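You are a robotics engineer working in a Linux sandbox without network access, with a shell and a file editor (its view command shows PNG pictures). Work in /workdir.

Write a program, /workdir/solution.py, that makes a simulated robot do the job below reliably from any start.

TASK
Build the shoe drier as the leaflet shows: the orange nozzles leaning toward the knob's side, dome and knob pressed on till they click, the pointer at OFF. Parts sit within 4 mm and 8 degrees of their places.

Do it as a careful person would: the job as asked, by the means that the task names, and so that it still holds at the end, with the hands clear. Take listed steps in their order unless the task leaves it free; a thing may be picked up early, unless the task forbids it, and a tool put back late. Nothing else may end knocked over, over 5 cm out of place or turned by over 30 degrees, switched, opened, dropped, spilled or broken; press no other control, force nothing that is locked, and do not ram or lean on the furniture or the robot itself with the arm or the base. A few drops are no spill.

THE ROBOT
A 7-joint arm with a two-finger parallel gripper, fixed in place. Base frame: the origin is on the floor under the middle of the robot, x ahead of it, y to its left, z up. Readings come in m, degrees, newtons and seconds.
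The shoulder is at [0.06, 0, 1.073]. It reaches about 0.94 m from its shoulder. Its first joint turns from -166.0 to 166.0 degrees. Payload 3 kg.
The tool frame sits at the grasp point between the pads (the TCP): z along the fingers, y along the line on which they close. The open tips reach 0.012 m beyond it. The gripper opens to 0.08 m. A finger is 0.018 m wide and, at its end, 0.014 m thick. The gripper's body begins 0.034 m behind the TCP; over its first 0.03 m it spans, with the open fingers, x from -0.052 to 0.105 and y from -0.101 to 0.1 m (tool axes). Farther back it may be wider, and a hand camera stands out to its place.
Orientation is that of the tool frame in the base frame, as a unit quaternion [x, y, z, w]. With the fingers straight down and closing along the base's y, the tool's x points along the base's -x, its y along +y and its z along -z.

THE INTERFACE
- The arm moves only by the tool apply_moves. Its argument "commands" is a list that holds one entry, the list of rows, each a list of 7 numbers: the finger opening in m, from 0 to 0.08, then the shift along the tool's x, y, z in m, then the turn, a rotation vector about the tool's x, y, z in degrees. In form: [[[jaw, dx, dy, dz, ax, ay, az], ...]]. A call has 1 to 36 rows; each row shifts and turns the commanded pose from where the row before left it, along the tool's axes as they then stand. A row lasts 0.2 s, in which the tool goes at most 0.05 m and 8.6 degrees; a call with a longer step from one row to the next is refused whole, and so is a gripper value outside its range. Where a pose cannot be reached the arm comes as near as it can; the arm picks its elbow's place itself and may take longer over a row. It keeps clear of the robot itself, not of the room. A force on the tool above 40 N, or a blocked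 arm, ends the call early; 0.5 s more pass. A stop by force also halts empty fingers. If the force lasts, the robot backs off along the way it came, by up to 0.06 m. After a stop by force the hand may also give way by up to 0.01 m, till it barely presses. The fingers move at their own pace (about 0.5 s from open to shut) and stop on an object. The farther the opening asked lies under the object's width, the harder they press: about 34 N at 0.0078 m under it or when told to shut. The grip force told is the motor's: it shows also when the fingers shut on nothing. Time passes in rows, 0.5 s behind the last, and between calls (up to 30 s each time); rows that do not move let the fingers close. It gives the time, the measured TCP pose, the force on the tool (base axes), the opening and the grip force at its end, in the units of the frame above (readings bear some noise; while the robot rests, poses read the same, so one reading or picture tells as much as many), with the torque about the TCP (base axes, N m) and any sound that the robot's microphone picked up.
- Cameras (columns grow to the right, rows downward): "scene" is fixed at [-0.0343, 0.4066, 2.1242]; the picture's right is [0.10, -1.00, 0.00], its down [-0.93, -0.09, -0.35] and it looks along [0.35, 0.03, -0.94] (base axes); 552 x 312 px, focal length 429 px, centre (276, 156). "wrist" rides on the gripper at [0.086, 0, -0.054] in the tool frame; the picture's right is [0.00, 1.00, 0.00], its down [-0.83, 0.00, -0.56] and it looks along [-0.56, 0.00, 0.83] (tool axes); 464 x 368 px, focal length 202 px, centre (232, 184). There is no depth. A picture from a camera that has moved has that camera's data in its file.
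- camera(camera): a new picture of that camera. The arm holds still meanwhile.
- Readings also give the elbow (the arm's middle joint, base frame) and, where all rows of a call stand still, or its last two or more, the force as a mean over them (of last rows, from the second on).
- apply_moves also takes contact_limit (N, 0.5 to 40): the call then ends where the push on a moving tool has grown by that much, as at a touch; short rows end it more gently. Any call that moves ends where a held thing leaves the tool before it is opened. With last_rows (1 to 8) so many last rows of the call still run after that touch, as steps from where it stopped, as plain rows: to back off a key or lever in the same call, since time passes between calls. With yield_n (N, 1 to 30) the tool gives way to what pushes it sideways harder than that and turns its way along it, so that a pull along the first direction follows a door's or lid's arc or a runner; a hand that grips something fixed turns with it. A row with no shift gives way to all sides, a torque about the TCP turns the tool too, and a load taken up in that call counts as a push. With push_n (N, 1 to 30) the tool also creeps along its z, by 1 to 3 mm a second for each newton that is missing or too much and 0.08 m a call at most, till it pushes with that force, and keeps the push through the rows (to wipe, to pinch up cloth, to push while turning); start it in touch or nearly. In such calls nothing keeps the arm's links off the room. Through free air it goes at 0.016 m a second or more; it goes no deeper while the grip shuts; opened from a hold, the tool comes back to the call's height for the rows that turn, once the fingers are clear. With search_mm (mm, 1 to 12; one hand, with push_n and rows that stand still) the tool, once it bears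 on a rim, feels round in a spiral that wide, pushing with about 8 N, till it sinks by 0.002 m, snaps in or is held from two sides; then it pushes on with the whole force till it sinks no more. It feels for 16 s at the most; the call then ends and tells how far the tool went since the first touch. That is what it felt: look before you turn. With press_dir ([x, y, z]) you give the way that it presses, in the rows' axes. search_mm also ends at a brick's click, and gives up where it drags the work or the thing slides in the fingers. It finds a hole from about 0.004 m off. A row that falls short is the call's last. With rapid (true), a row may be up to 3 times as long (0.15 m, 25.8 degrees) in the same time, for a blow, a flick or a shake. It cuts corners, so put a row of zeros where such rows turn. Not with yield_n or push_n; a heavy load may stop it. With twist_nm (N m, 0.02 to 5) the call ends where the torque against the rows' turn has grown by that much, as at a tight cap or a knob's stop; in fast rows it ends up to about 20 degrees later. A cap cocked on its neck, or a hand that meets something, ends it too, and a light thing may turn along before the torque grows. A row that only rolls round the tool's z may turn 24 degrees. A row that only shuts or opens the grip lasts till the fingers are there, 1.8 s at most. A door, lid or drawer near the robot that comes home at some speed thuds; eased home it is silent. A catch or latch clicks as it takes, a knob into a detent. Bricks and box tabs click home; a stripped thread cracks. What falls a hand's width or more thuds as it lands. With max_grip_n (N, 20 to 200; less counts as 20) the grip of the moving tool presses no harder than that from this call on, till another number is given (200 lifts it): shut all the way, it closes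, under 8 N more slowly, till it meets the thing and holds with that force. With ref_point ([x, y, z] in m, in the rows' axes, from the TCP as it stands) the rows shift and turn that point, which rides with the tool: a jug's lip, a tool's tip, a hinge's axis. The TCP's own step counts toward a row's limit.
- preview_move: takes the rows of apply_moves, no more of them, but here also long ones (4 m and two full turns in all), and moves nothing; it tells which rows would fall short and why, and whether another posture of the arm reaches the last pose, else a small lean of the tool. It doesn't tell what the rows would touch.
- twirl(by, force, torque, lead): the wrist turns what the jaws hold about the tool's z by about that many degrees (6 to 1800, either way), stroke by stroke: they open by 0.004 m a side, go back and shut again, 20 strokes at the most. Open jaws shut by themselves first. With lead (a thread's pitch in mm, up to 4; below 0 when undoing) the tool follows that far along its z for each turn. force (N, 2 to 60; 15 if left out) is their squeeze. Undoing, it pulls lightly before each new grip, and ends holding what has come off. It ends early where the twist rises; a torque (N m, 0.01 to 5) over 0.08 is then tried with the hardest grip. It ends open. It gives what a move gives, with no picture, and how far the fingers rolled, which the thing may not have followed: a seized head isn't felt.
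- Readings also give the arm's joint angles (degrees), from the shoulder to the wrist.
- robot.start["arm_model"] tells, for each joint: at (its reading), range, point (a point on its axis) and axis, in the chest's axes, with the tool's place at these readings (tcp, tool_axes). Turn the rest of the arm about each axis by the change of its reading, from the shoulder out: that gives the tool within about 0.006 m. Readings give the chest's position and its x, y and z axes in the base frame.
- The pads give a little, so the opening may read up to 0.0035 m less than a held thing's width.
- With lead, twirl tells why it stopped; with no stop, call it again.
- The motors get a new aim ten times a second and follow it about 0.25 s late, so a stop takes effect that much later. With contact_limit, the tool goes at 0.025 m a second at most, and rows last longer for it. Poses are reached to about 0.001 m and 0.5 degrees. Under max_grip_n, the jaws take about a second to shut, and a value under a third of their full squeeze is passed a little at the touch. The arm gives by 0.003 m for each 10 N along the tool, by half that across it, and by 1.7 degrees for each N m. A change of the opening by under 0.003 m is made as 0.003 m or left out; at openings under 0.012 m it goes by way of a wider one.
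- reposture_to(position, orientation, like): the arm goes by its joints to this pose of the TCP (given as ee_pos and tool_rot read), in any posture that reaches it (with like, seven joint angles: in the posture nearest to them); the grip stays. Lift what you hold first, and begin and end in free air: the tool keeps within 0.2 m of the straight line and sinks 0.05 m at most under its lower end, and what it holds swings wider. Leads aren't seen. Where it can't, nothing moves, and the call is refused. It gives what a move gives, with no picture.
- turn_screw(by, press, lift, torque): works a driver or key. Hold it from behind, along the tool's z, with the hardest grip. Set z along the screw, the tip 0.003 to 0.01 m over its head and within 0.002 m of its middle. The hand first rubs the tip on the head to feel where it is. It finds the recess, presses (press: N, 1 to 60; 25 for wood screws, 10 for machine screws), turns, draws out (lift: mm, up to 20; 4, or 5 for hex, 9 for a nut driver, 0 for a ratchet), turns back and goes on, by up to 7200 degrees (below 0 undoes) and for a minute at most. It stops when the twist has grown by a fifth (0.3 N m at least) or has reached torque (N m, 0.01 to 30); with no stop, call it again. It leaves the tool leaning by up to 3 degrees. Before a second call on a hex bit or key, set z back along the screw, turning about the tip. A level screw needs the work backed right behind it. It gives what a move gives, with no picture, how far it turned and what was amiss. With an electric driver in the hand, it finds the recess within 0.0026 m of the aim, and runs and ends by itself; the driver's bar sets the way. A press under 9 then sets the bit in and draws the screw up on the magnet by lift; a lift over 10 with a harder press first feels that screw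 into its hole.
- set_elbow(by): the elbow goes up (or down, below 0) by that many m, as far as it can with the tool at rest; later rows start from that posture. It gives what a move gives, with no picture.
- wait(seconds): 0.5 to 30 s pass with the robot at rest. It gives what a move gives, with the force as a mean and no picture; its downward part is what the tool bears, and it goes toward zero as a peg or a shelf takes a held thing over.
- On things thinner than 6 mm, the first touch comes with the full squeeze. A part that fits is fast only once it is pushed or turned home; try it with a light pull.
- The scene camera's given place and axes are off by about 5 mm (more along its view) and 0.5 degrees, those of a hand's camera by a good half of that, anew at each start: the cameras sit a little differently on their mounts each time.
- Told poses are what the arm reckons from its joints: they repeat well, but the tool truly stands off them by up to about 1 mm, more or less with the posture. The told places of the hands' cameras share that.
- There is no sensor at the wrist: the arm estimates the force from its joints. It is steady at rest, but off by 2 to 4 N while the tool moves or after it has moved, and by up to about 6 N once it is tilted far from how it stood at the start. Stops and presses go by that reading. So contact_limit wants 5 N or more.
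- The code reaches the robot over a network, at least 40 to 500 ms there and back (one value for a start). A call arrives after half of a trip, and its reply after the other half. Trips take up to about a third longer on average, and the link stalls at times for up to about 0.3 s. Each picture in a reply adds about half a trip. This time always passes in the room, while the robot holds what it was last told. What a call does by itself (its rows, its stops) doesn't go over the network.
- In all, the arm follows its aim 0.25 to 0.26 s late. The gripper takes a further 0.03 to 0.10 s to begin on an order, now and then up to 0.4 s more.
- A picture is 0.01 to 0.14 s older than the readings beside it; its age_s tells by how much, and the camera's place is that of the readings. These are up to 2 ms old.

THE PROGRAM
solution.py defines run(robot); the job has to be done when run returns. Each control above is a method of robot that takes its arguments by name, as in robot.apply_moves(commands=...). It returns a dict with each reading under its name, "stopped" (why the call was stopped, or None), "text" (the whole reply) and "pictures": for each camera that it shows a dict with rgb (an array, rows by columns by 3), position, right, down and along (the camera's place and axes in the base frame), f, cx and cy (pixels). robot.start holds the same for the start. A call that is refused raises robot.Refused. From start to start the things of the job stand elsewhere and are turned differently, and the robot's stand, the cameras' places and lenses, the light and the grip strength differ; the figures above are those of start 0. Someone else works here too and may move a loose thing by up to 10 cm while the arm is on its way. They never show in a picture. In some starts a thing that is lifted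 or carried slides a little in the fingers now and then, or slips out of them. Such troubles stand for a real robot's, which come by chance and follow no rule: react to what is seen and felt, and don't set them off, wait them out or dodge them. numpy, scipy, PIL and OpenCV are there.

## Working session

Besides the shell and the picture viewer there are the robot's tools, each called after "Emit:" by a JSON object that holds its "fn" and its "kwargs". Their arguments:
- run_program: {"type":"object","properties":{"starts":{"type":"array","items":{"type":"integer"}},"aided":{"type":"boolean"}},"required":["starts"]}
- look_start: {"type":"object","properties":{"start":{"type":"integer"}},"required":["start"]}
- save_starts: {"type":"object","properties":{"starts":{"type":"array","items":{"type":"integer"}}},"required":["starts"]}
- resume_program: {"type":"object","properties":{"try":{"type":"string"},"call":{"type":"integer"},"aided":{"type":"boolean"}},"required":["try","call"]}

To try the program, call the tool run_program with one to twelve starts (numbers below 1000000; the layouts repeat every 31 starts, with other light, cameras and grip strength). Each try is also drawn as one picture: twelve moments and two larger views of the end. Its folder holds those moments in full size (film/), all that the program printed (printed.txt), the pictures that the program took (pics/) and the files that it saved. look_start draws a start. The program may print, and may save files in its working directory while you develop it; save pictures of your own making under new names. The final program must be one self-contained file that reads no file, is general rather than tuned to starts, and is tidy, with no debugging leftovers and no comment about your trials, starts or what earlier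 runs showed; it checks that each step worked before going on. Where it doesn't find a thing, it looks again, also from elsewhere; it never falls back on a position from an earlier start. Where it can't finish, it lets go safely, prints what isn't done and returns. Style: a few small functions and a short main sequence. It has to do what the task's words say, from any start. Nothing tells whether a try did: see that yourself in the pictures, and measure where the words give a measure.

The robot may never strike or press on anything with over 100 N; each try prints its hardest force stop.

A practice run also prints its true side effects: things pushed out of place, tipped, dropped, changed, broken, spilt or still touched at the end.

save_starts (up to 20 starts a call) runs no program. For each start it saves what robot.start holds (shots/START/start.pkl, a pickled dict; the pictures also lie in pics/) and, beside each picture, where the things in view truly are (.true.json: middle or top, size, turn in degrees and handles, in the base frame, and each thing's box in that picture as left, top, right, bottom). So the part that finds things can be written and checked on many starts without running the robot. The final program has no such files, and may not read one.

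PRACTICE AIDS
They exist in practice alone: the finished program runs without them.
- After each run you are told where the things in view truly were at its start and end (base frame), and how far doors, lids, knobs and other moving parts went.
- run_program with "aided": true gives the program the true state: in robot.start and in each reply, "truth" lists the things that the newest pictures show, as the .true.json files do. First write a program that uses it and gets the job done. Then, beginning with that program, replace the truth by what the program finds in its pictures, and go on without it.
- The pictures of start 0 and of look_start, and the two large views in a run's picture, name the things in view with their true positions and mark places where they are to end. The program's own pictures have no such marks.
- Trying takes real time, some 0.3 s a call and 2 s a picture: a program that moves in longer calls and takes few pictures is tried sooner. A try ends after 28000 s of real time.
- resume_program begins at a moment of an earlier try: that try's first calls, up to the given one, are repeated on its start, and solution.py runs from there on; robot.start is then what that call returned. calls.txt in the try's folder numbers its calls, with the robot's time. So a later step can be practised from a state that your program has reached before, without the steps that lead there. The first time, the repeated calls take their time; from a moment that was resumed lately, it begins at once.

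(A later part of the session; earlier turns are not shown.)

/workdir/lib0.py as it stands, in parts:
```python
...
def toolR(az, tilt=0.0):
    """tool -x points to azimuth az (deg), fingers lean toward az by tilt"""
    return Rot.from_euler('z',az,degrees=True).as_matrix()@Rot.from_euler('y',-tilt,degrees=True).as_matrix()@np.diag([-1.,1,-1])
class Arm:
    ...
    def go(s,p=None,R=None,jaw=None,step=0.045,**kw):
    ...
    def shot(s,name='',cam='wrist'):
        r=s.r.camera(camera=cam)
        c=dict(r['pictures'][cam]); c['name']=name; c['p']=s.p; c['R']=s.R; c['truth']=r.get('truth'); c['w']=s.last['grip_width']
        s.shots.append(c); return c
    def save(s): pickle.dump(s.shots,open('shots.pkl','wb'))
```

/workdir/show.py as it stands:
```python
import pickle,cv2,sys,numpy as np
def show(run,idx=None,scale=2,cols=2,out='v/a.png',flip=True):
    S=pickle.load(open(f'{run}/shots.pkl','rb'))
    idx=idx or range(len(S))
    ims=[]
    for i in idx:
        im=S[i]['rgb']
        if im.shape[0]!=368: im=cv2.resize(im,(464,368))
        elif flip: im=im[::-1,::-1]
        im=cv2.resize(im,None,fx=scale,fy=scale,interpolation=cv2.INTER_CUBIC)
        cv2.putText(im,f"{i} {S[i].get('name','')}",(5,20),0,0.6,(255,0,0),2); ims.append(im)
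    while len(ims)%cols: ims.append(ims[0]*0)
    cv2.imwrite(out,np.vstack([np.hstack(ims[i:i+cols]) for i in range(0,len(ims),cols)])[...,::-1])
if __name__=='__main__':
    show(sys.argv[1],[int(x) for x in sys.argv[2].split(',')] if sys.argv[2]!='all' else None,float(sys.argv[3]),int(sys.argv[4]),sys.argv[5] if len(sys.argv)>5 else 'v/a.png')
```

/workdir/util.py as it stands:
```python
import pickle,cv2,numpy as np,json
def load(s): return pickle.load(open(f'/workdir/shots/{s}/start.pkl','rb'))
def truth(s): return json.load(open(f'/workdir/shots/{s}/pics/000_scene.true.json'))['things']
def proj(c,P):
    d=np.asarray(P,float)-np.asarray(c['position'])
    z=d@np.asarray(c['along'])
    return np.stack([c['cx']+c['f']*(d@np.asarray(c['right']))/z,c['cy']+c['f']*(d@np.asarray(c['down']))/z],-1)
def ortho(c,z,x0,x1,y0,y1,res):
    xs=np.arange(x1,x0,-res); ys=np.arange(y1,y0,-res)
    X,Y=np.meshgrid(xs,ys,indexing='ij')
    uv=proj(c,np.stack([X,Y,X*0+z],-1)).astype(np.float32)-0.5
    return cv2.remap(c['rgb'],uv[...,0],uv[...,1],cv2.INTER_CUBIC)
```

View /workdir/v/a.png

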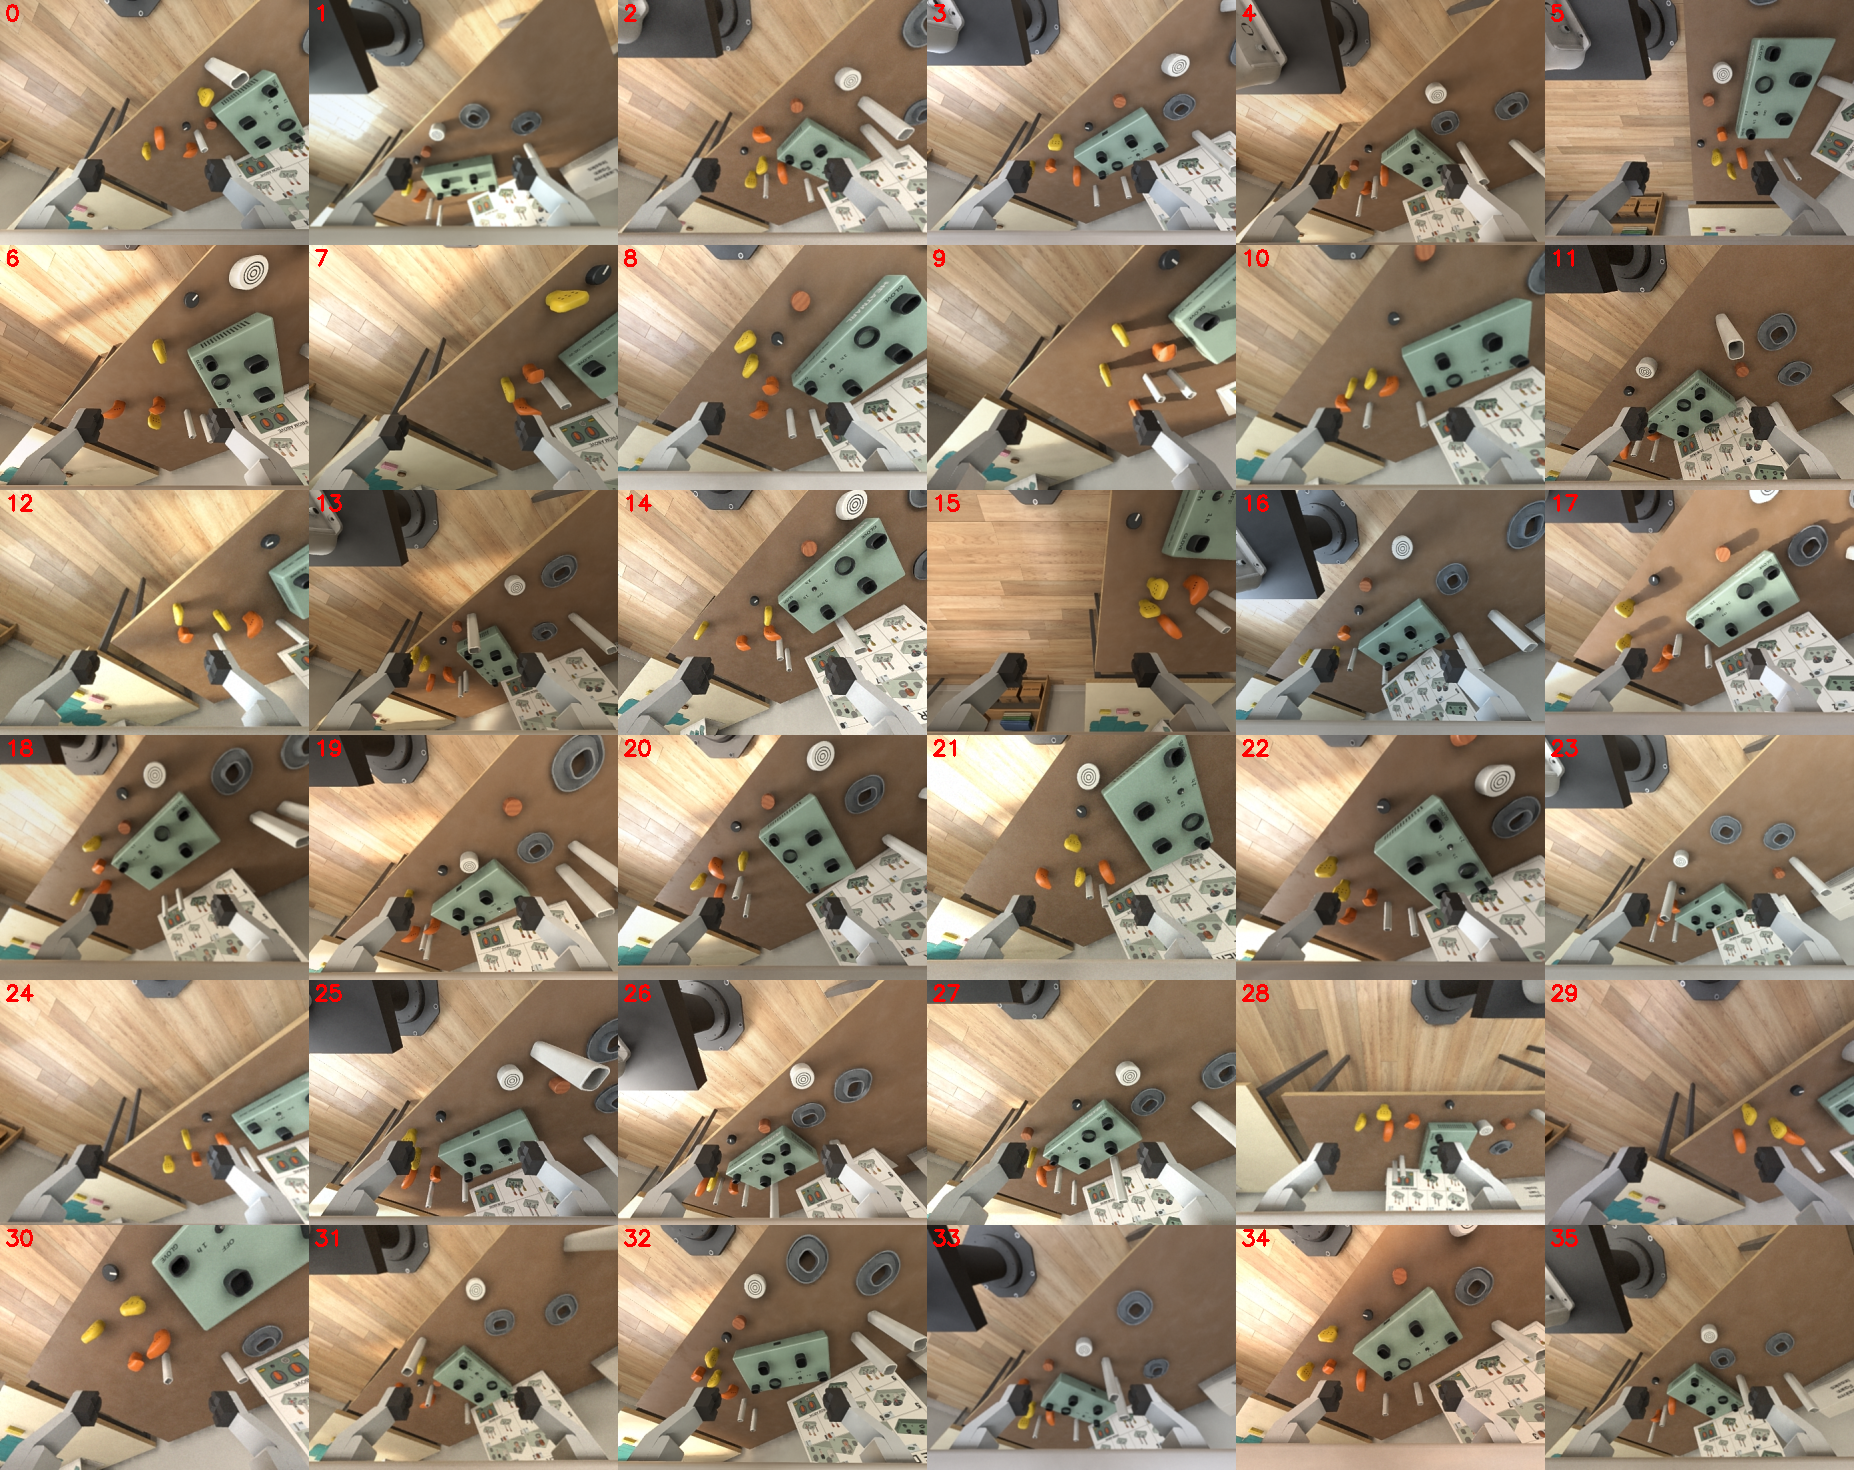

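```bash
cd /workdir; python3 - <<'E'
from util import *
d=load(1); print(d['pictures']['scene']['along'],d['pictures']['scene']['right']); 
for s in (0,1,5,28): print(load(s)['arm_model'])
for t in truth(26): print(t['name'],t['centre'],t['yaw'])
E
cat lib0.py > solution.py; cat >> solution.py <<'E'
def run(robot):
    a=Arm(robot)
    c=robot.start['pictures']['scene']
    P=np.array(c['position'])+0.42*np.array(c['along'])
    az=np.degrees(np.arctan2(P[1],P[0]-.06))
    R=toolR(az,90)
    tcp=P+0.10*R[:,2]
    a.go([0.4,0.45,1.2],toolR(az,30))
    a.go(tcp,R); a.shot('a','scene')
    for roll in (-90,-180,-90,0,90):
        a.go(tcp,R@Rot.from_euler('z',roll,degrees=True).as_matrix(),jaw=0.08 if roll else 0.03); a.shot('r%d'%roll,'scene')
    a.go(tcp,R)
    for j in (0.08,0.06,0.045,0.03,0.018,0.0):
        a.go(jaw=j); a.shot('j%.3f'%j)
    a.go(tcp+np.array([0,0,.1])-0.1*R[:,2],toolR(az,150),jaw=0.08); a.shot('up','scene')
    a.save()
E
```

```text
[ 0.2497  0.0159 -0.9682] [ 0.0636 -0.998   0.    ]
{'at': [22.22, -36.25, 0.5, 148.34, 0.31, 67.84, 22.48], 'range': [[-164.0, 164.0], [-99.0, 99.0], [-164.0, 164.0], [6.0, 174.0], [-164.0, 164.0], [-33.0, 179.0], [-209.0, 119.0]], 'point': [[0.06, 0.0, 0.0], [0.06, 0.0, 0.0], [-0.113, -0.0707, 0.2548], [-0.0517, -0.0448, 0.3036], [0.3056, 0.1036, 0.2357], [0.3056, 0.1036, 0.2357], [0.387, 0.1373, 0.1288]], 'axis': [[0.0, 0.0, 1.0], [-0.3781, 0.9258, 0.0], [-0.5474, -0.2236, 0.8065], [-0.3846, 0.9231, -0.0051], [0.8561, 0.3546, -0.3761], [-0.3827, 0.9239, -0.0001], [0.0013, 0.0004, -1.0]], 'slides': [False, False, False, False, False, False, False], 'tcp': [0.3871, 0.1374, 0.0288], 'tool_axes': [[-1.0, -0.0004, -0.0013], [-0.0004, 1.0, 0.0004], [0.0013, 0.0004, -1.0]]}
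{'at': [71.18, -7.29, 14.96, 126.75, 2.16, 60.29, 84.98], 'range': [[-164.0, 164.0], [-99.0, 99.0], [-164.0, 164.0], [6.0, 174.0], [-164.0, 164.0], [-33.0, 179.0], [-209.0, 119.0]], 'point': [[0.06, 0.0, 0.0], [0.06, 0.0, 0.0], [0.0471, -0.038, 0.3134], [0.0524, 0.0438, 0.3236], [0.0822, 0.417, 0.205], [0.0822, 0.417, 0.205], [0.09, 0.5047, 0.098]], 'axis': [[0.0, 0.0, 1.0], [-0.9466, 0.3225, 0.0], [-0.0409, -0.1201, 0.9919], [-0.9971, 0.0692, -0.0328], [0.0763, 0.8654, -0.4953], [-0.9961, 0.0879, 0.0], [0.0001, 0.0004, -1.0]], 'slides': [False, False, False, False, False, False, False], 'tcp': [0.09, 0.5047, -0.002], 'tool_axes': [[-1.0, 0.0003, -0.0001], [0.0003, 1.0, 0.0004], [0.0001, 0.0004, -1.0]]}
{'at': [78.84, -30.07, 1.3, 144.21, 0.73, 65.82, 79.57], 'range': [[-164.0, 164.0], [-99.0, 99.0], [-164.0, 164.0], [6.0, 174.0], [-164.0, 164.0], [-33.0, 179.0], [-209.0, 119.0]], 'point': [[0.06, 0.0, 0.0], [0.06, 0.0, 0.0], [0.0293, -0.1553, 0.2735], [0.0413, -0.085, 0.3148], [0.1092, 0.2932, 0.233], [0.1092, 0.2932, 0.233], [0.125, 0.3798, 0.1261]], 'axis': [[0.0, 0.0, 1.0], [-0.9811, 0.1936, 0.0], [-0.097, -0.4916, 0.8654], [-0.9846, 0.1743, -0.0114], [0.1636, 0.8977, -0.409], [-0.9838, 0.1794, 0.0003], [-0.0001, 0.0006, -1.0]], 'slides': [False, False, False, False, False, False, False], 'tcp': [0.125, 0.3799, 0.0261], 'tool_axes': [[-1.0, -0.0016, 0.0001], [-0.0016, 1.0, 0.0006], [-0.0001, 0.0006, -1.0]]}
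{'at': [-62.88, -25.04, -1.35, 141.17, -0.57, 63.83, -63.8], 'range': [[-164.0, 164.0], [-99.0, 99.0], [-164.0, 164.0], [6.0, 174.0], [-164.0, 164.0], [-33.0, 179.0], [-209.0, 119.0]], 'point': [[0.06, 0.0, 0.0], [0.06, 0.0, 0.0], [-0.001, 0.1191, 0.2863], [0.0314, 0.0517, 0.3212], [0.1987, -0.2907, 0.2261], [0.1987, -0.2907, 0.2261], [0.2376, -0.3697, 0.1192]], 'axis': [[0.0, 0.0, 1.0], [0.8901, 0.4558, 0.0], [-0.1929, 0.3768, 0.906], [0.8995, 0.4368, 0.0099], [0.3961, -0.8057, -0.4405], [0.8977, 0.4407, 0.0011], [0.0013, -0.0001, -1.0]], 'slides': [False, False, False, False, False, False, False], 'tcp': [0.2377, -0.3697, 0.0192], 'tool_axes': [[-1.0, 0.0009, -0.0013], [0.0009, 1.0, -0.0001], [0.0013, -0.0001, -1.0]]}
drier base [0.45, 0.408, 0.779] -45.0
cedar plug [0.278, 0.393, 0.755] -11.0
drip collar [0.148, 0.622, 0.751] -82.0
long air duct [0.647, 0.425, 0.82] -28.0
shoe nozzle [0.642, 0.245, 0.771] -131.0
short air duct [0.654, 0.299, 0.79] -31.0
glove nozzle [0.479, 0.165, 0.775] 143.0
drip collar [0.247, 0.524, 0.751] -150.0
long air duct [0.372, 0.635, 0.82] 11.0
shoe nozzle [0.631, 0.103, 0.771] 57.0
short air duct [0.632, 0.186, 0.79] -13.0
glove nozzle [0.583, 0.164, 0.775] -40.0
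vent dome [0.114, 0.486, 0.758] 48.0
timer knob [0.35, 0.277, 0.75] 93.0
```

Emit:
{"fn": "run_program", "kwargs": {"starts": [1]}}

```text
start 1: the program ran to its end; ended at 34 s after 28 calls; force stops 0; side effects: none; picture: runs/006_start1/film.png
truly, at the start (base frame, m): drier base middle [0.547, 0.499, 0.779], turned 106.0 degrees; cedar plug middle [0.393, 0.362, 0.755], turned -75.0 degrees; drip collar middle [0.24, 0.541, 0.751], turned 145.0 degrees; long air duct middle [0.448, 0.731, 0.82], turned 96.0 degrees; shoe nozzle middle [0.696, 0.284, 0.771], turned -44.0 degrees; short air duct middle [0.788, 0.329, 0.79], turned -65.0 degrees; glove nozzle middle [0.51, 0.259, 0.775], turned 180.0 degrees; drip collar middle [0.268, 0.721, 0.751], turned 47.0 degrees; long air duct middle [0.378, 0.758, 0.82], turned 116.0 degrees; shoe nozzle middle [0.595, 0.187, 0.771], turned -138.0 degrees; short air duct middle [0.87, 0.374, 0.79], turned -51.0 degrees; glove nozzle middle [0.614, 0.245, 0.775], turned 121.0 degrees; vent dome middle [0.294, 0.416, 0.758], turned -53.0 degrees; timer knob middle [0.448, 0.31, 0.75], turned -84.0 degrees
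truly, at the end (base frame, m): drier base middle [0.547, 0.499, 0.779], turned 106.0 degrees; drip collar middle [0.24, 0.541, 0.751], turned 145.0 degrees; long air duct middle [0.448, 0.731, 0.82], turned 96.0 degrees; short air duct middle [0.788, 0.329, 0.79], turned -65.0 degrees; drip collar middle [0.268, 0.721, 0.751], turned 47.0 degrees; long air duct middle [0.378, 0.758, 0.82], turned 116.0 degrees; shoe nozzle middle [0.595, 0.187, 0.771], turned -138.0 degrees; short air duct middle [0.87, 0.374, 0.79], turned -51.0 degrees; vent dome middle [0.294, 0.416, 0.758], turned -53.0 degrees
go [0.4  0.45 1.2 ] err [-0.1 -0.4  0.5] 0.32 F [0.5, 1.0, -1.8] w 0.0801 q [64.8, -15.5, -10.9, 126.6, -6.2, 38.9, 5.4]
go [0.4264 0.4632 1.4082] err [ 0.8 -1.5 -0.5] 0.14 F [-1.3, 2.3, 1.4] w 0.0801 q [37.8, -15.1, 9.4, 128.4, -11.5, -24.1, 13.1]
go [0.4264 0.4632 1.4082] err [ 0.8  0.7 -0.5] 0.16 F [-1.6, 3.1, 0.3] w 0.0801 q [9.2, -17.2, 29.7, 125.6, -32.3, -26.1, -51.7]
go [0.4264 0.4632 1.4082] err [-0.2 -0.  -0.6] 0.21 F [-1.8, 1.5, -0.1] w 0.0801 q [-14.0, -22.4, 44.9, 122.3, -46.4, -31.3, -121.3]
go [0.4264 0.4632 1.4082] err [-0.4 -0.5  0. ] 0.56 F [-1.2, 2.8, 1.9] w 0.0801 q [15.2, -16.7, 25.6, 126.7, -27.6, -25.7, -56.9]
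go [0.4264 0.4632 1.4082] err [0.7 1.6 0. ] 0.13 F [-3.4, 3.2, 0.8] w 0.0303 q [42.9, -14.6, 6.0, 128.2, -7.6, -24.0, 8.3]
go [0.4264 0.4632 1.4082] err [-0.  -0.4 -0.3] 0.24 F [-1.0, 3.0, -0.3] w 0.0801 q [68.9, -15.2, -11.7, 128.1, 15.1, -24.2, 73.0]
go [0.4264 0.4632 1.4082] err [ 0.1 -0.2 -0.5] 0.17 F [-2.2, 2.0, 1.2] w 0.0801 q [41.5, -15.0, 7.1, 128.5, -8.2, -24.0, 9.3]
go [0.4265 0.463  1.4077] err [-0.5  0.3  0.2] 0.16 F [-1.8, 1.8, 0.4] w 0.0801 q [41.6, -15.0, 7.1, 128.5, -8.1, -24.0, 9.4]
go [0.426  0.4633 1.4079] err [0. 0. 0.] 0.09 F [-1.8, 1.9, 0.4] w 0.06 q [41.6, -15.0, 7.1, 128.5, -8.1, -24.0, 9.5]
go [0.426  0.4633 1.4079] err [0. 0. 0.] 0.2 F [-1.8, 2.0, 0.5] w 0.0451 q [41.6, -15.0, 7.1, 128.5, -8.1, -24.0, 9.5]
go [0.426  0.4633 1.4079] err [0. 0. 0.] 0.15 F [-1.9, 1.9, 0.4] w 0.0299 q [41.6, -15.0, 7.1, 128.5, -8.1, -24.0, 9.5]
go [0.426  0.4633 1.4079] err [0. 0. 0.] 0.0 F [-1.9, 1.9, 0.3] w 0.018 q [41.6, -15.0, 7.1, 128.5, -8.1, -24.0, 9.5]
go [0.426  0.4633 1.4079] err [0. 0. 0.] 0.15 F [-1.9, 1.9, 0.6] w 0.0 q [41.6, -15.0, 7.1, 128.5, -8.1, -24.0, 9.5]
go [0.3644 0.3848 1.5082] err [ 53.5  69.  -86.6] 52.82 F [-1.5, 2.8, 0.0] w 0.0801 q [52.1, -14.4, -0.4, 129.9, -0.4, -32.7, 0.2]
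```

```bash
cd /workdir; python3 - <<'E'
from util import *
S=pickle.load(open('runs/006_start1/shots.pkl','rb'))
# rectify each scene picture on the tool plane that faces the camera, 0.5mm/px
ims=[]
for i,(ax,sg) in zip([0,1,2,5],[(1,1),(0,1),(1,1),(0,1)]):
    c=S[i]; R=c['R']; p=c['p']
    a=np.arange(-0.14,0.14,0.0005); z=np.arange(-0.30,0.03,0.0005)
    Z,A=np.meshgrid(z,a,indexing='ij')
    P=p+Z[...,None]*R[:,2]+A[...,None]*R[:,ax]
    uv=proj(c,P).astype(np.float32)-.5
    im=cv2.remap(c['rgb'],uv[...,0],uv[...,1],cv2.INTER_CUBIC)
    for v in np.arange(-0.1,0.11,0.05):
        x=int((v+.14)/.0005); cv2.line(im,(x,0),(x,700),(0,0,255),1); cv2.putText(im,'%s%.2f'%('xy'[ax],v),(x,12),0,.4,(255,0,0))
    for v in np.arange(-0.25,0.01,0.05):
        y=int((v+.3)/.0005); cv2.line(im,(0,y),(600,y),(0,0,255),1); cv2.putText(im,'%.2f'%v,(0,y),0,.4,(255,0,0))
    print(R.T@(c['position']-p))
    ims.append(im)
cv2.imwrite('v/a.png',np.vstack([np.hstack(ims[:2]),np.hstack(ims[2:])])[...,::-1])
E
python3 show.py runs/006_start1 6,7,8,9,10,11 1 3 v/b.png
```

```text
[-0.40710296  0.07982658 -0.16952155]
[-0.07768838 -0.40690684 -0.17206591]
[ 0.40772201 -0.07721339 -0.16924418]
[ 0.07697605  0.40689143 -0.17062053]
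```

View /workdir/v/a.png

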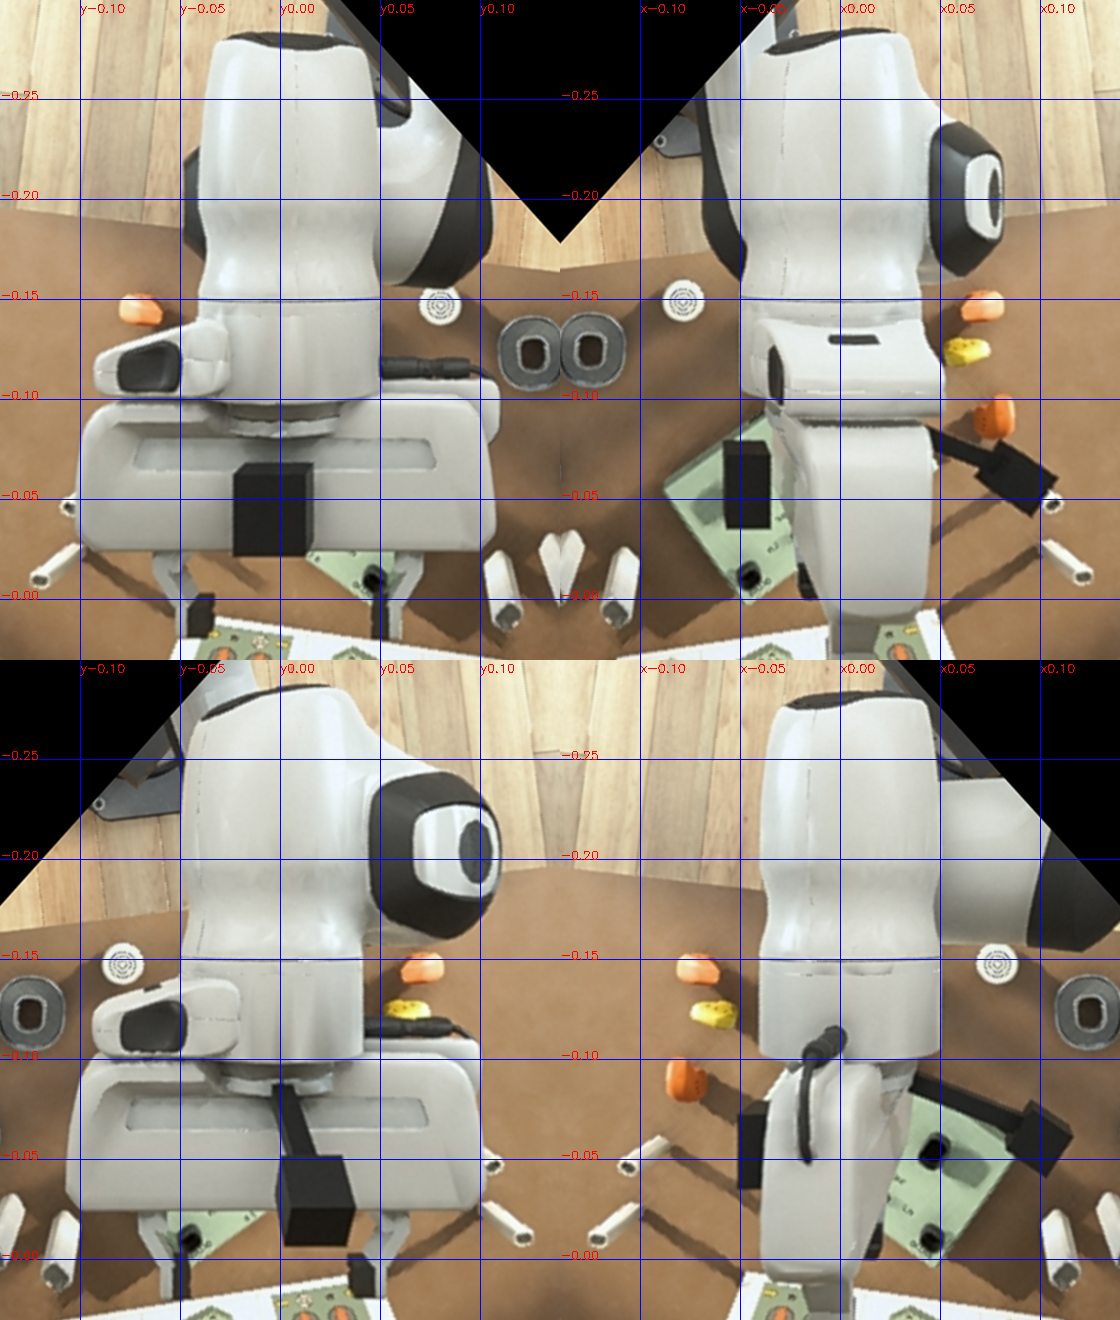

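View /workdir/v/b.png

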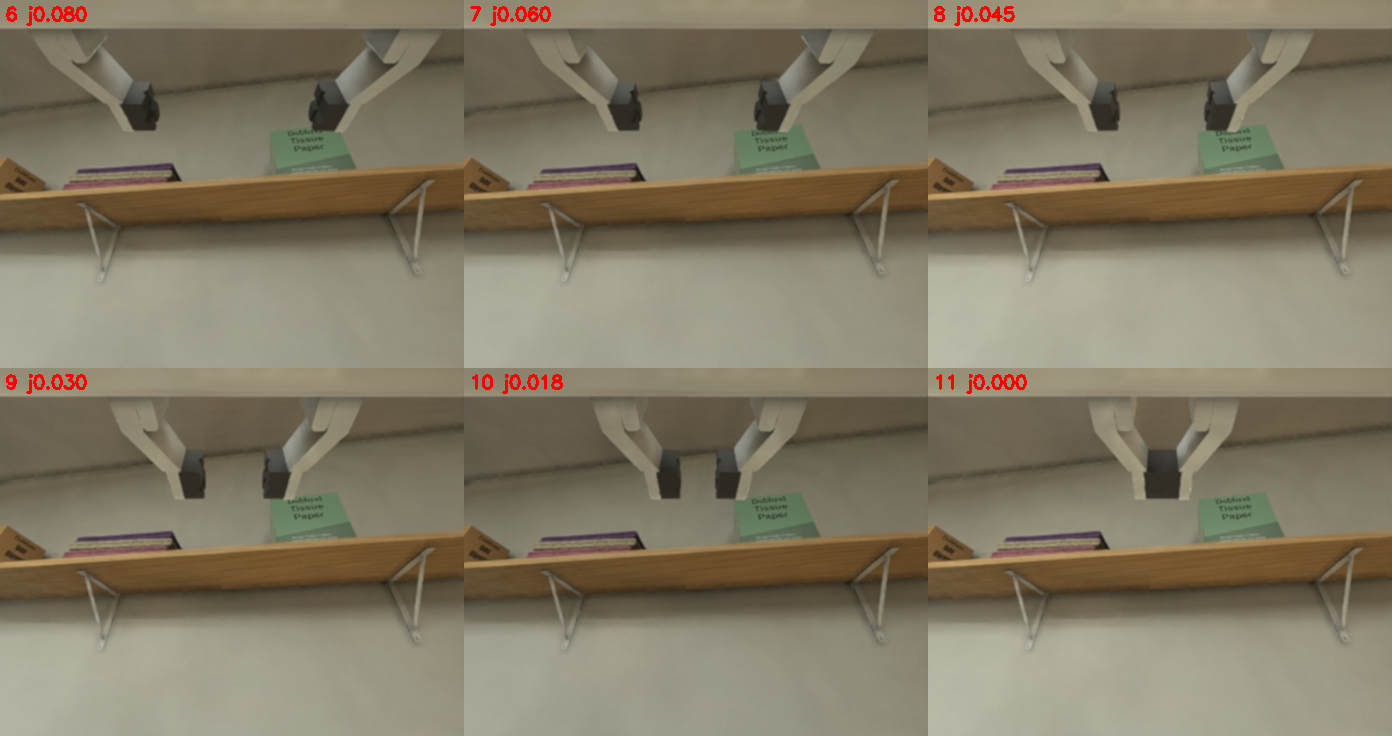

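```bash
cd /workdir; cat > kin0.py <<'E'
SHOULDER=np.array([0.06,0,1.073])
def unit(v): return v/np.linalg.norm(v,axis=-1,keepdims=True)
def arm_pose(p,R):
    """elbow-up posture; returns elbow, wrist, a6, stretch, q5,q6,q7"""
    z=R[...,2]; up=np.array([0,0,1.])
    L1,L2=np.hypot(.316,.0825),np.hypot(.384,.0825)
    out=p-SHOULDER; out=unit(out*[1,1,0])
    side=np.cross(up,out)
    u=unit(np.cross(z,side)+1e-6)
    for _ in range(12):
        W=p-.207*z-.088*u
        d=np.linalg.norm(W-SHOULDER,axis=-1,keepdims=True); e=(W-SHOULDER)/d
        side=unit(np.cross(up,e)); n=np.cross(e,side)
        a=np.clip((L1**2-L2**2+d**2)/(2*d),-L1,L1)
        E=SHOULDER+a*e+np.sqrt(L1**2-a**2)*n
        f=unit(W-E); g=np.arctan2(.0825,.384)
        a5=np.cos(g)*f-np.sin(g)*np.cross(f,side)
        v=a5-z*np.sum(a5*z,-1,keepdims=True)
        v=unit(v)*np.sign(np.sum(v*u,-1,keepdims=True))
        u=unit(u+2*v)
    a6=np.cross(u,z)
    dot=lambda a,b:np.sum(a*b,-1)
    q5=np.degrees(np.arctan2(dot(np.cross(side,a6),a5),dot(side,a6)))
    q6=np.degrees(np.arctan2(dot(a5,u),dot(a5,z)))
    q7=np.degrees(np.arctan2(dot(u,R[...,1]),-dot(u,R[...,0])))
    return E,W,a6,d[...,0],q5,q6,(q7+225)%360-225
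E
python3 - <<'E'
exec(open('lib0.py').read()); exec(open('kin0.py').read())
for p,R,q in [([0.45,0.3,1.08],toolR(45),[21.6, -10.2, 15.3, 128.4, 3.1, 61.4, -9.7]),([.55,.55,1.05],toolR(45,20),[32.4, 25.9, 18.6, 93.7, -13.3, 42.3, 11.4]),([.64,.66,.92],toolR(45,25),[42.2, 67.1, 15.0, 43.7, -19.5, 45.6, 10.6]),([.5952,.7094,.9227],toolR(45,25),[51.6, 75.7, 7.3, 26.8, -12.9, 52.2, 12.4]),([.5,.53,.9],toolR(45,-30),[45.9, 66.4, 9.7, 36.5, -5.5, 107.3, 7.1]),([.4264,.4632,1.4082],toolR(51.6,90),[37.8, -15.1, 9.4, 128.4, -11.5, -24.1, 13.1]),([0.0899, 0.5047, 1.071],toolR(0),[71.2, -7.3, 15.0, 126.8, 2.2, 60.3, 85.0])]:
    print([np.round(x,3) for x in arm_pose(np.array(p),R)],q)
E
```

```text
[array([0.082, 0.017, 1.398]), array([0.38 , 0.246, 1.287]), array([-0.61 ,  0.793,  0.   ]), np.float64(0.457), np.float64(-0.0), np.float64(61.392), np.float64(-7.431)] [21.6, -10.2, 15.3, 128.4, 3.1, 61.4, -9.7]
[array([0.197, 0.155, 1.326]), array([0.447, 0.437, 1.215]), array([-0.758,  0.651, -0.027]), np.float64(0.6), np.float64(-1.795), np.float64(41.443), np.float64(4.611)] [32.4, 25.9, 18.6, 93.7, -13.3, 42.3, 11.4]
[array([0.272, 0.243, 1.124]), array([0.528, 0.536, 1.071]), array([-0.762,  0.646, -0.038]), np.float64(0.712), np.float64(-2.336), np.float64(45.066), np.float64(5.201)] [42.2, 67.1, 15.0, 43.7, -19.5, 45.6, 10.6]
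[array([0.254, 0.263, 1.073]), array([0.489, 0.581, 1.074]), array([-0.812,  0.579, -0.077]), np.float64(0.722), np.float64(-4.491), np.float64(53.261), np.float64(10.44)] [51.6, 75.7, 7.3, 26.8, -12.9, 52.2, 12.4]
[array([0.27 , 0.246, 1.122]), array([0.525, 0.544, 1.123]), array([-0.754,  0.655,  0.041]), np.float64(0.717), np.float64(2.378), np.float64(107.959), np.float64(4.657)] [45.9, 66.4, 9.7, 36.5, -5.5, 107.3, 7.1]
[array([ 5.9e-02, -1.0e-03,  1.4e+00]), array([0.297, 0.301, 1.32 ]), array([-0.784,  0.621,  0.007]), np.float64(0.456), np.float64(0.436), np.float64(-23.787), np.float64(-0.399)] [37.8, -15.1, 9.4, 128.4, -11.5, -24.1, 13.1]
[array([0.063, 0.043, 1.397]), array([0.085, 0.417, 1.278]), array([-0.998,  0.059,  0.   ]), np.float64(0.465), np.float64(0.0), np.float64(60.28), np.float64(86.61)] [71.2, -7.3, 15.0, 126.8, 2.2, 60.3, 85.0]
```

```bash
cd /workdir; cat > lib1.py <<'E'
def hand_spheres(jaw):
    S=[]
    for s in (-1,1):
        S+=[(0,s*(jaw/2+.007),z,.011) for z in (.003,-.008)]+[(0,s*(jaw/2+.016),-.024,.015)]
    S+=[(0,y,z,r) for y in np.linspace(-.08,.08,9) for z,r in ((-.056,.027),(-.08,.033))]
    S+=[(-.04,0,-.055,.025),(.095,0,-.06,.026),(.06,0,-.075,.012),(0,-.06,-.12,.04)]
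    S+=[(0,0,z,.05) for z in (-.12,-.16,-.2,-.24)]
    return np.array(S)
def clearance(p,R,jaw,things):
    H=hand_spheres(jaw); C=p+H[:,:3]@R.T; r=H[:,3]
    E,W,a6,d,q5,q6,q7=arm_pose(p,R)
    A=np.array([W+(E-W)*t for t in np.linspace(0,1,8)]+[W+.05*a6])
    C=np.vstack([C,A]); r=np.r_[r,[.065]*len(A)]
    if d>.712 or not -205<q7<115 or not -30<q6<175 or d<.25: return -1
    m=(C[:,2]-r-.74).min()
    for t in things:
        a=np.radians(t['yaw']); L=(C-t['centre'])@Rot.from_euler('z',a).as_matrix()
        q=np.abs(L)-np.array(t['size'])/2
        m=min(m,(np.linalg.norm(np.maximum(q,0),axis=1)+np.minimum(q.max(1),0)-r).min())
    return m
def view_pose(T,az,zen,dist,off=10):
    R=toolR(az,zen-34+off)
    dirv=Rot.from_euler('z',az,degrees=True).apply([np.sin(np.radians(zen)),0,-np.cos(np.radians(zen))])
    return np.array(T)-dist*dirv-R@np.array([.086,0,-.054]),R
def safe_go(a,p,R,zs=1.02):
    a.go([*a.p[:2],max(zs,a.p[2])] if np.hypot(a.p[0]-.06,a.p[1])<.74 else [*(a.p[:2]*.9),zs])
    q0=a.last['joint angles'][6]; q1=arm_pose(np.array(p),R)[6]
    top=np.array([*p[:2],zs]) if np.hypot(p[0]-.06,p[1])<.74 else np.array([*(p[:2]*.9),zs])
    if abs(q1-q0)>150:
        mid=(a.p+top)/2; azm=np.degrees(np.arctan2(mid[1],mid[0]-.06))-(q0+q1)/2
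        a.go(mid,toolR(azm))
    a.go(top,R); a.go(p,R); a.go(p,R)
E
cat lib0.py kin0.py lib1.py > solution.py; cat >> solution.py <<'E'
def run(robot):
    a=Arm(robot)
    T=robot.start['truth']
    T=T+[dict(centre=[.76,.70,.873],size=[.45,.18,.27],yaw=-45)]
    for i,dist in ((1,.11),(12,.12),(13,.10),(7,.13),(8,.12),(9,.13),(6,.13),(10,.11),(0,.22)):
        t=T[i]; c=np.array(t['centre'])
        if 'duct' in t['name']: c[2]=t['foot_top_z'][1]-.02
        b=np.degrees(np.arctan2(c[1],c[0]-.06))
        views=[(0,0),(-90,45),(-30,60),(30,45),(90,60),(150,45),(195,55)] if i else [(0,0),(-90,30),(0,40),(90,30),(180,20)]
        for az,zen in views:
            for dz,dd in ((0,1),(-10,1),(0,1.2),(-10,1.2),(-20,1.2),(-10,1.5),(-25,1.5)):
                p,R=view_pose(c,b+az,max(0,zen+dz),dist*dd,off=15)
                if min(clearance(p+[0,0,h],R,.08,T) for h in (0,.03,.06,.1))>.008: break
            else: print('skip',t['name'],az,zen); continue
            safe_go(a,p,R); a.shot(t['name'])['idx']=i
    a.save()
E
```

```text
(no output)
```

Emit:
{"fn": "run_program", "kwargs": {"starts": [26], "aided": true}}

```text
start 26: the program ran to its end; ended at 413 s after 304 calls; force stops 0; side effects: none; picture: runs/007_start26/film.png
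truly, at the start (base frame, m): drier base middle [0.45, 0.408, 0.779], turned -45.0 degrees; cedar plug middle [0.278, 0.393, 0.755], turned -11.0 degrees; drip collar middle [0.148, 0.622, 0.751], turned -82.0 degrees; long air duct middle [0.647, 0.425, 0.82], turned -28.0 degrees; shoe nozzle middle [0.642, 0.245, 0.771], turned -131.0 degrees; short air duct middle [0.654, 0.299, 0.79], turned -31.0 degrees; glove nozzle middle [0.479, 0.165, 0.775], turned 143.0 degrees; drip collar middle [0.247, 0.524, 0.751], turned -150.0 degrees; long air duct middle [0.372, 0.635, 0.82], turned 11.0 degrees; shoe nozzle middle [0.631, 0.103, 0.771], turned 57.0 degrees; short air duct middle [0.632, 0.186, 0.79], turned -13.0 degrees; glove nozzle middle [0.583, 0.164, 0.775], turned -40.0 degrees; vent dome middle [0.114, 0.486, 0.758], turned 48.0 degrees; timer knob middle [0.35, 0.277, 0.75], turned 93.0 degrees
truly, at the end (base frame, m): drier base middle [0.45, 0.408, 0.779], turned -45.0 degrees; cedar plug middle [0.278, 0.393, 0.755], turned -11.0 degrees; drip collar middle [0.148, 0.622, 0.751], turned -82.0 degrees; long air duct middle [0.647, 0.425, 0.82], turned -28.0 degrees; shoe nozzle middle [0.642, 0.245, 0.771], turned -131.0 degrees; short air duct middle [0.654, 0.299, 0.79], turned -31.0 degrees; glove nozzle middle [0.479, 0.165, 0.775], turned 143.0 degrees; drip collar middle [0.247, 0.524, 0.751], turned -150.0 degrees; long air duct middle [0.372, 0.635, 0.82], turned 11.0 degrees; shoe nozzle middle [0.631, 0.103, 0.771], turned 57.0 degrees; short air duct middle [0.632, 0.186, 0.79], turned -13.0 degrees; glove nozzle middle [0.583, 0.164, 0.775], turned -40.0 degrees; vent dome middle [0.114, 0.486, 0.758], turned 48.0 degrees; timer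 knob middle [0.35, 0.277, 0.75], turned 93.0 degrees; shoe drier leaflet middle [0.629, 0.738, 0.873], turned -37.0 degrees
.494  0.4541 1.02  ] err [ 24.  -52.8  -0.7] 27.24 F [1.4, -0.7, -0.7] w 0.0799 q [163.7, -61.8, -91.8, 92.8, -58.4, 98.7, 2.6]
go [0.494  0.4541 0.9199] err [ 24.  -52.8  99.4] 26.69 F [0.9, -0.3, -0.4] w 0.0799 q [163.7, -63.7, -90.3, 92.7, -60.0, 100.1, 3.8]
go [0.494  0.4541 0.9199] err [ 24.  -52.8  98.2] 26.69 F [1.2, 0.3, -0.9] w 0.0799 q [163.7, -63.7, -90.4, 92.7, -60.1, 100.0, 3.8]
go [0.518  0.4013 1.02  ] err [ 0.1 -0.1 -0.2] 0.0 F [0.4, -0.6, -1.7] w 0.0799 q [163.7, -63.6, -90.4, 92.6, -60.0, 100.1, 3.8]
go [0.439  0.4186 1.02  ] err [ 0.3 -1.1 -0.4] 0.24 F [0.7, -1.8, -0.8] w 0.0799 q [159.7, -23.8, -102.8, 116.6, -38.1, 65.5, 118.6]
go [0.439  0.4186 0.9329] err [-0.2 -1.4 63. ] 0.24 F [0.2, -0.7, -1.5] w 0.0799 q [163.8, -23.2, -108.1, 118.2, -38.2, 62.0, 118.9]
go [0.439  0.4186 0.9329] err [-0.8 -2.2 60. ] 0.24 F [1.6, -0.5, -1.6] w 0.0799 q [163.8, -23.3, -108.3, 118.6, -38.5, 61.6, 119.2]
go [0.4382 0.4164 1.02  ] err [-0.1 -0.2 -0.2] 0.23 F [0.9, -0.5, -1.6] w 0.0799 q [160.6, -21.1, -104.5, 117.2, -35.3, 64.0, 116.7]
go [0.4211 0.3778 1.02  ] err [ 0.9  0.2 -0.2] 0.38 F [1.0, 0.7, -1.3] w 0.0799 q [126.7, -40.5, -78.6, 138.2, -62.4, 44.1, 41.7]
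go [0.4211 0.3778 0.9279] err [-1.2 -0.6 -0.4] 0.23 F [0.8, 0.2, -0.4] w 0.0799 q [139.7, -37.3, -98.3, 139.5, -75.0, 32.7, 51.3]
go [0.4211 0.3778 0.9279] err [ 0.7 -0.1  0.2] 0.46 F [1.1, 1.2, -1.2] w 0.0799 q [140.0, -37.6, -98.2, 139.0, -73.8, 33.8, 50.2]
go [0.4218 0.3777 1.02  ] err [-0.4  0.5  0.9] 0.38 F [2.0, -0.2, 0.2] w 0.0799 q [126.8, -40.0, -78.3, 137.9, -61.4, 44.8, 42.0]
go [0.461  0.3974 1.02  ] err [ 0.3  0.2 -0.8] 0.23 F [1.9, -1.4, -1.5] w 0.0799 q [146.6, -62.2, -85.5, 114.6, -53.5, 76.6, -57.6]
go [0.461  0.3974 0.9329] err [ 0.2  0.7 -0.5] 0.14 F [2.1, 1.0, 0.4] w 0.0799 q [148.5, -65.9, -94.3, 118.0, -60.8, 69.1, -56.0]
go [0.461  0.3974 0.9329] err [ 0.3 -0.2  1.2] 0.4 F [1.2, -0.4, -0.2] w 0.0799 q [148.0, -66.1, -94.0, 118.3, -60.8, 68.8, -56.2]
go [0.4613 0.3972 1.02  ] err [-0.4 -0.4  0.6] 0.04 F [0.5, -0.7, -0.8] w 0.0799 q [146.2, -62.8, -85.0, 114.9, -53.9, 76.4, -57.2]
go [0.4419 0.3996 1.02  ] err [ 0.3  0.1 -1.1] 0.43 F [0.7, -0.6, -1.7] w 0.0799 q [151.5, -68.8, -80.5, 115.1, -66.3, 90.1, -138.5]
go [0.4419 0.3996 0.9332] err [-0.9  0.1 -0. ] 0.31 F [0.7, -0.5, -1.2] w 0.0799 q [151.8, -73.2, -88.7, 119.0, -73.8, 83.6, -136.0]
go [0.4419 0.3996 0.9332] err [ 0.5 -0.2  0.3] 0.27 F [0.8, -1.4, -1.8] w 0.0799 q [151.9, -73.0, -88.8, 118.8, -73.7, 83.8, -136.4]
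```

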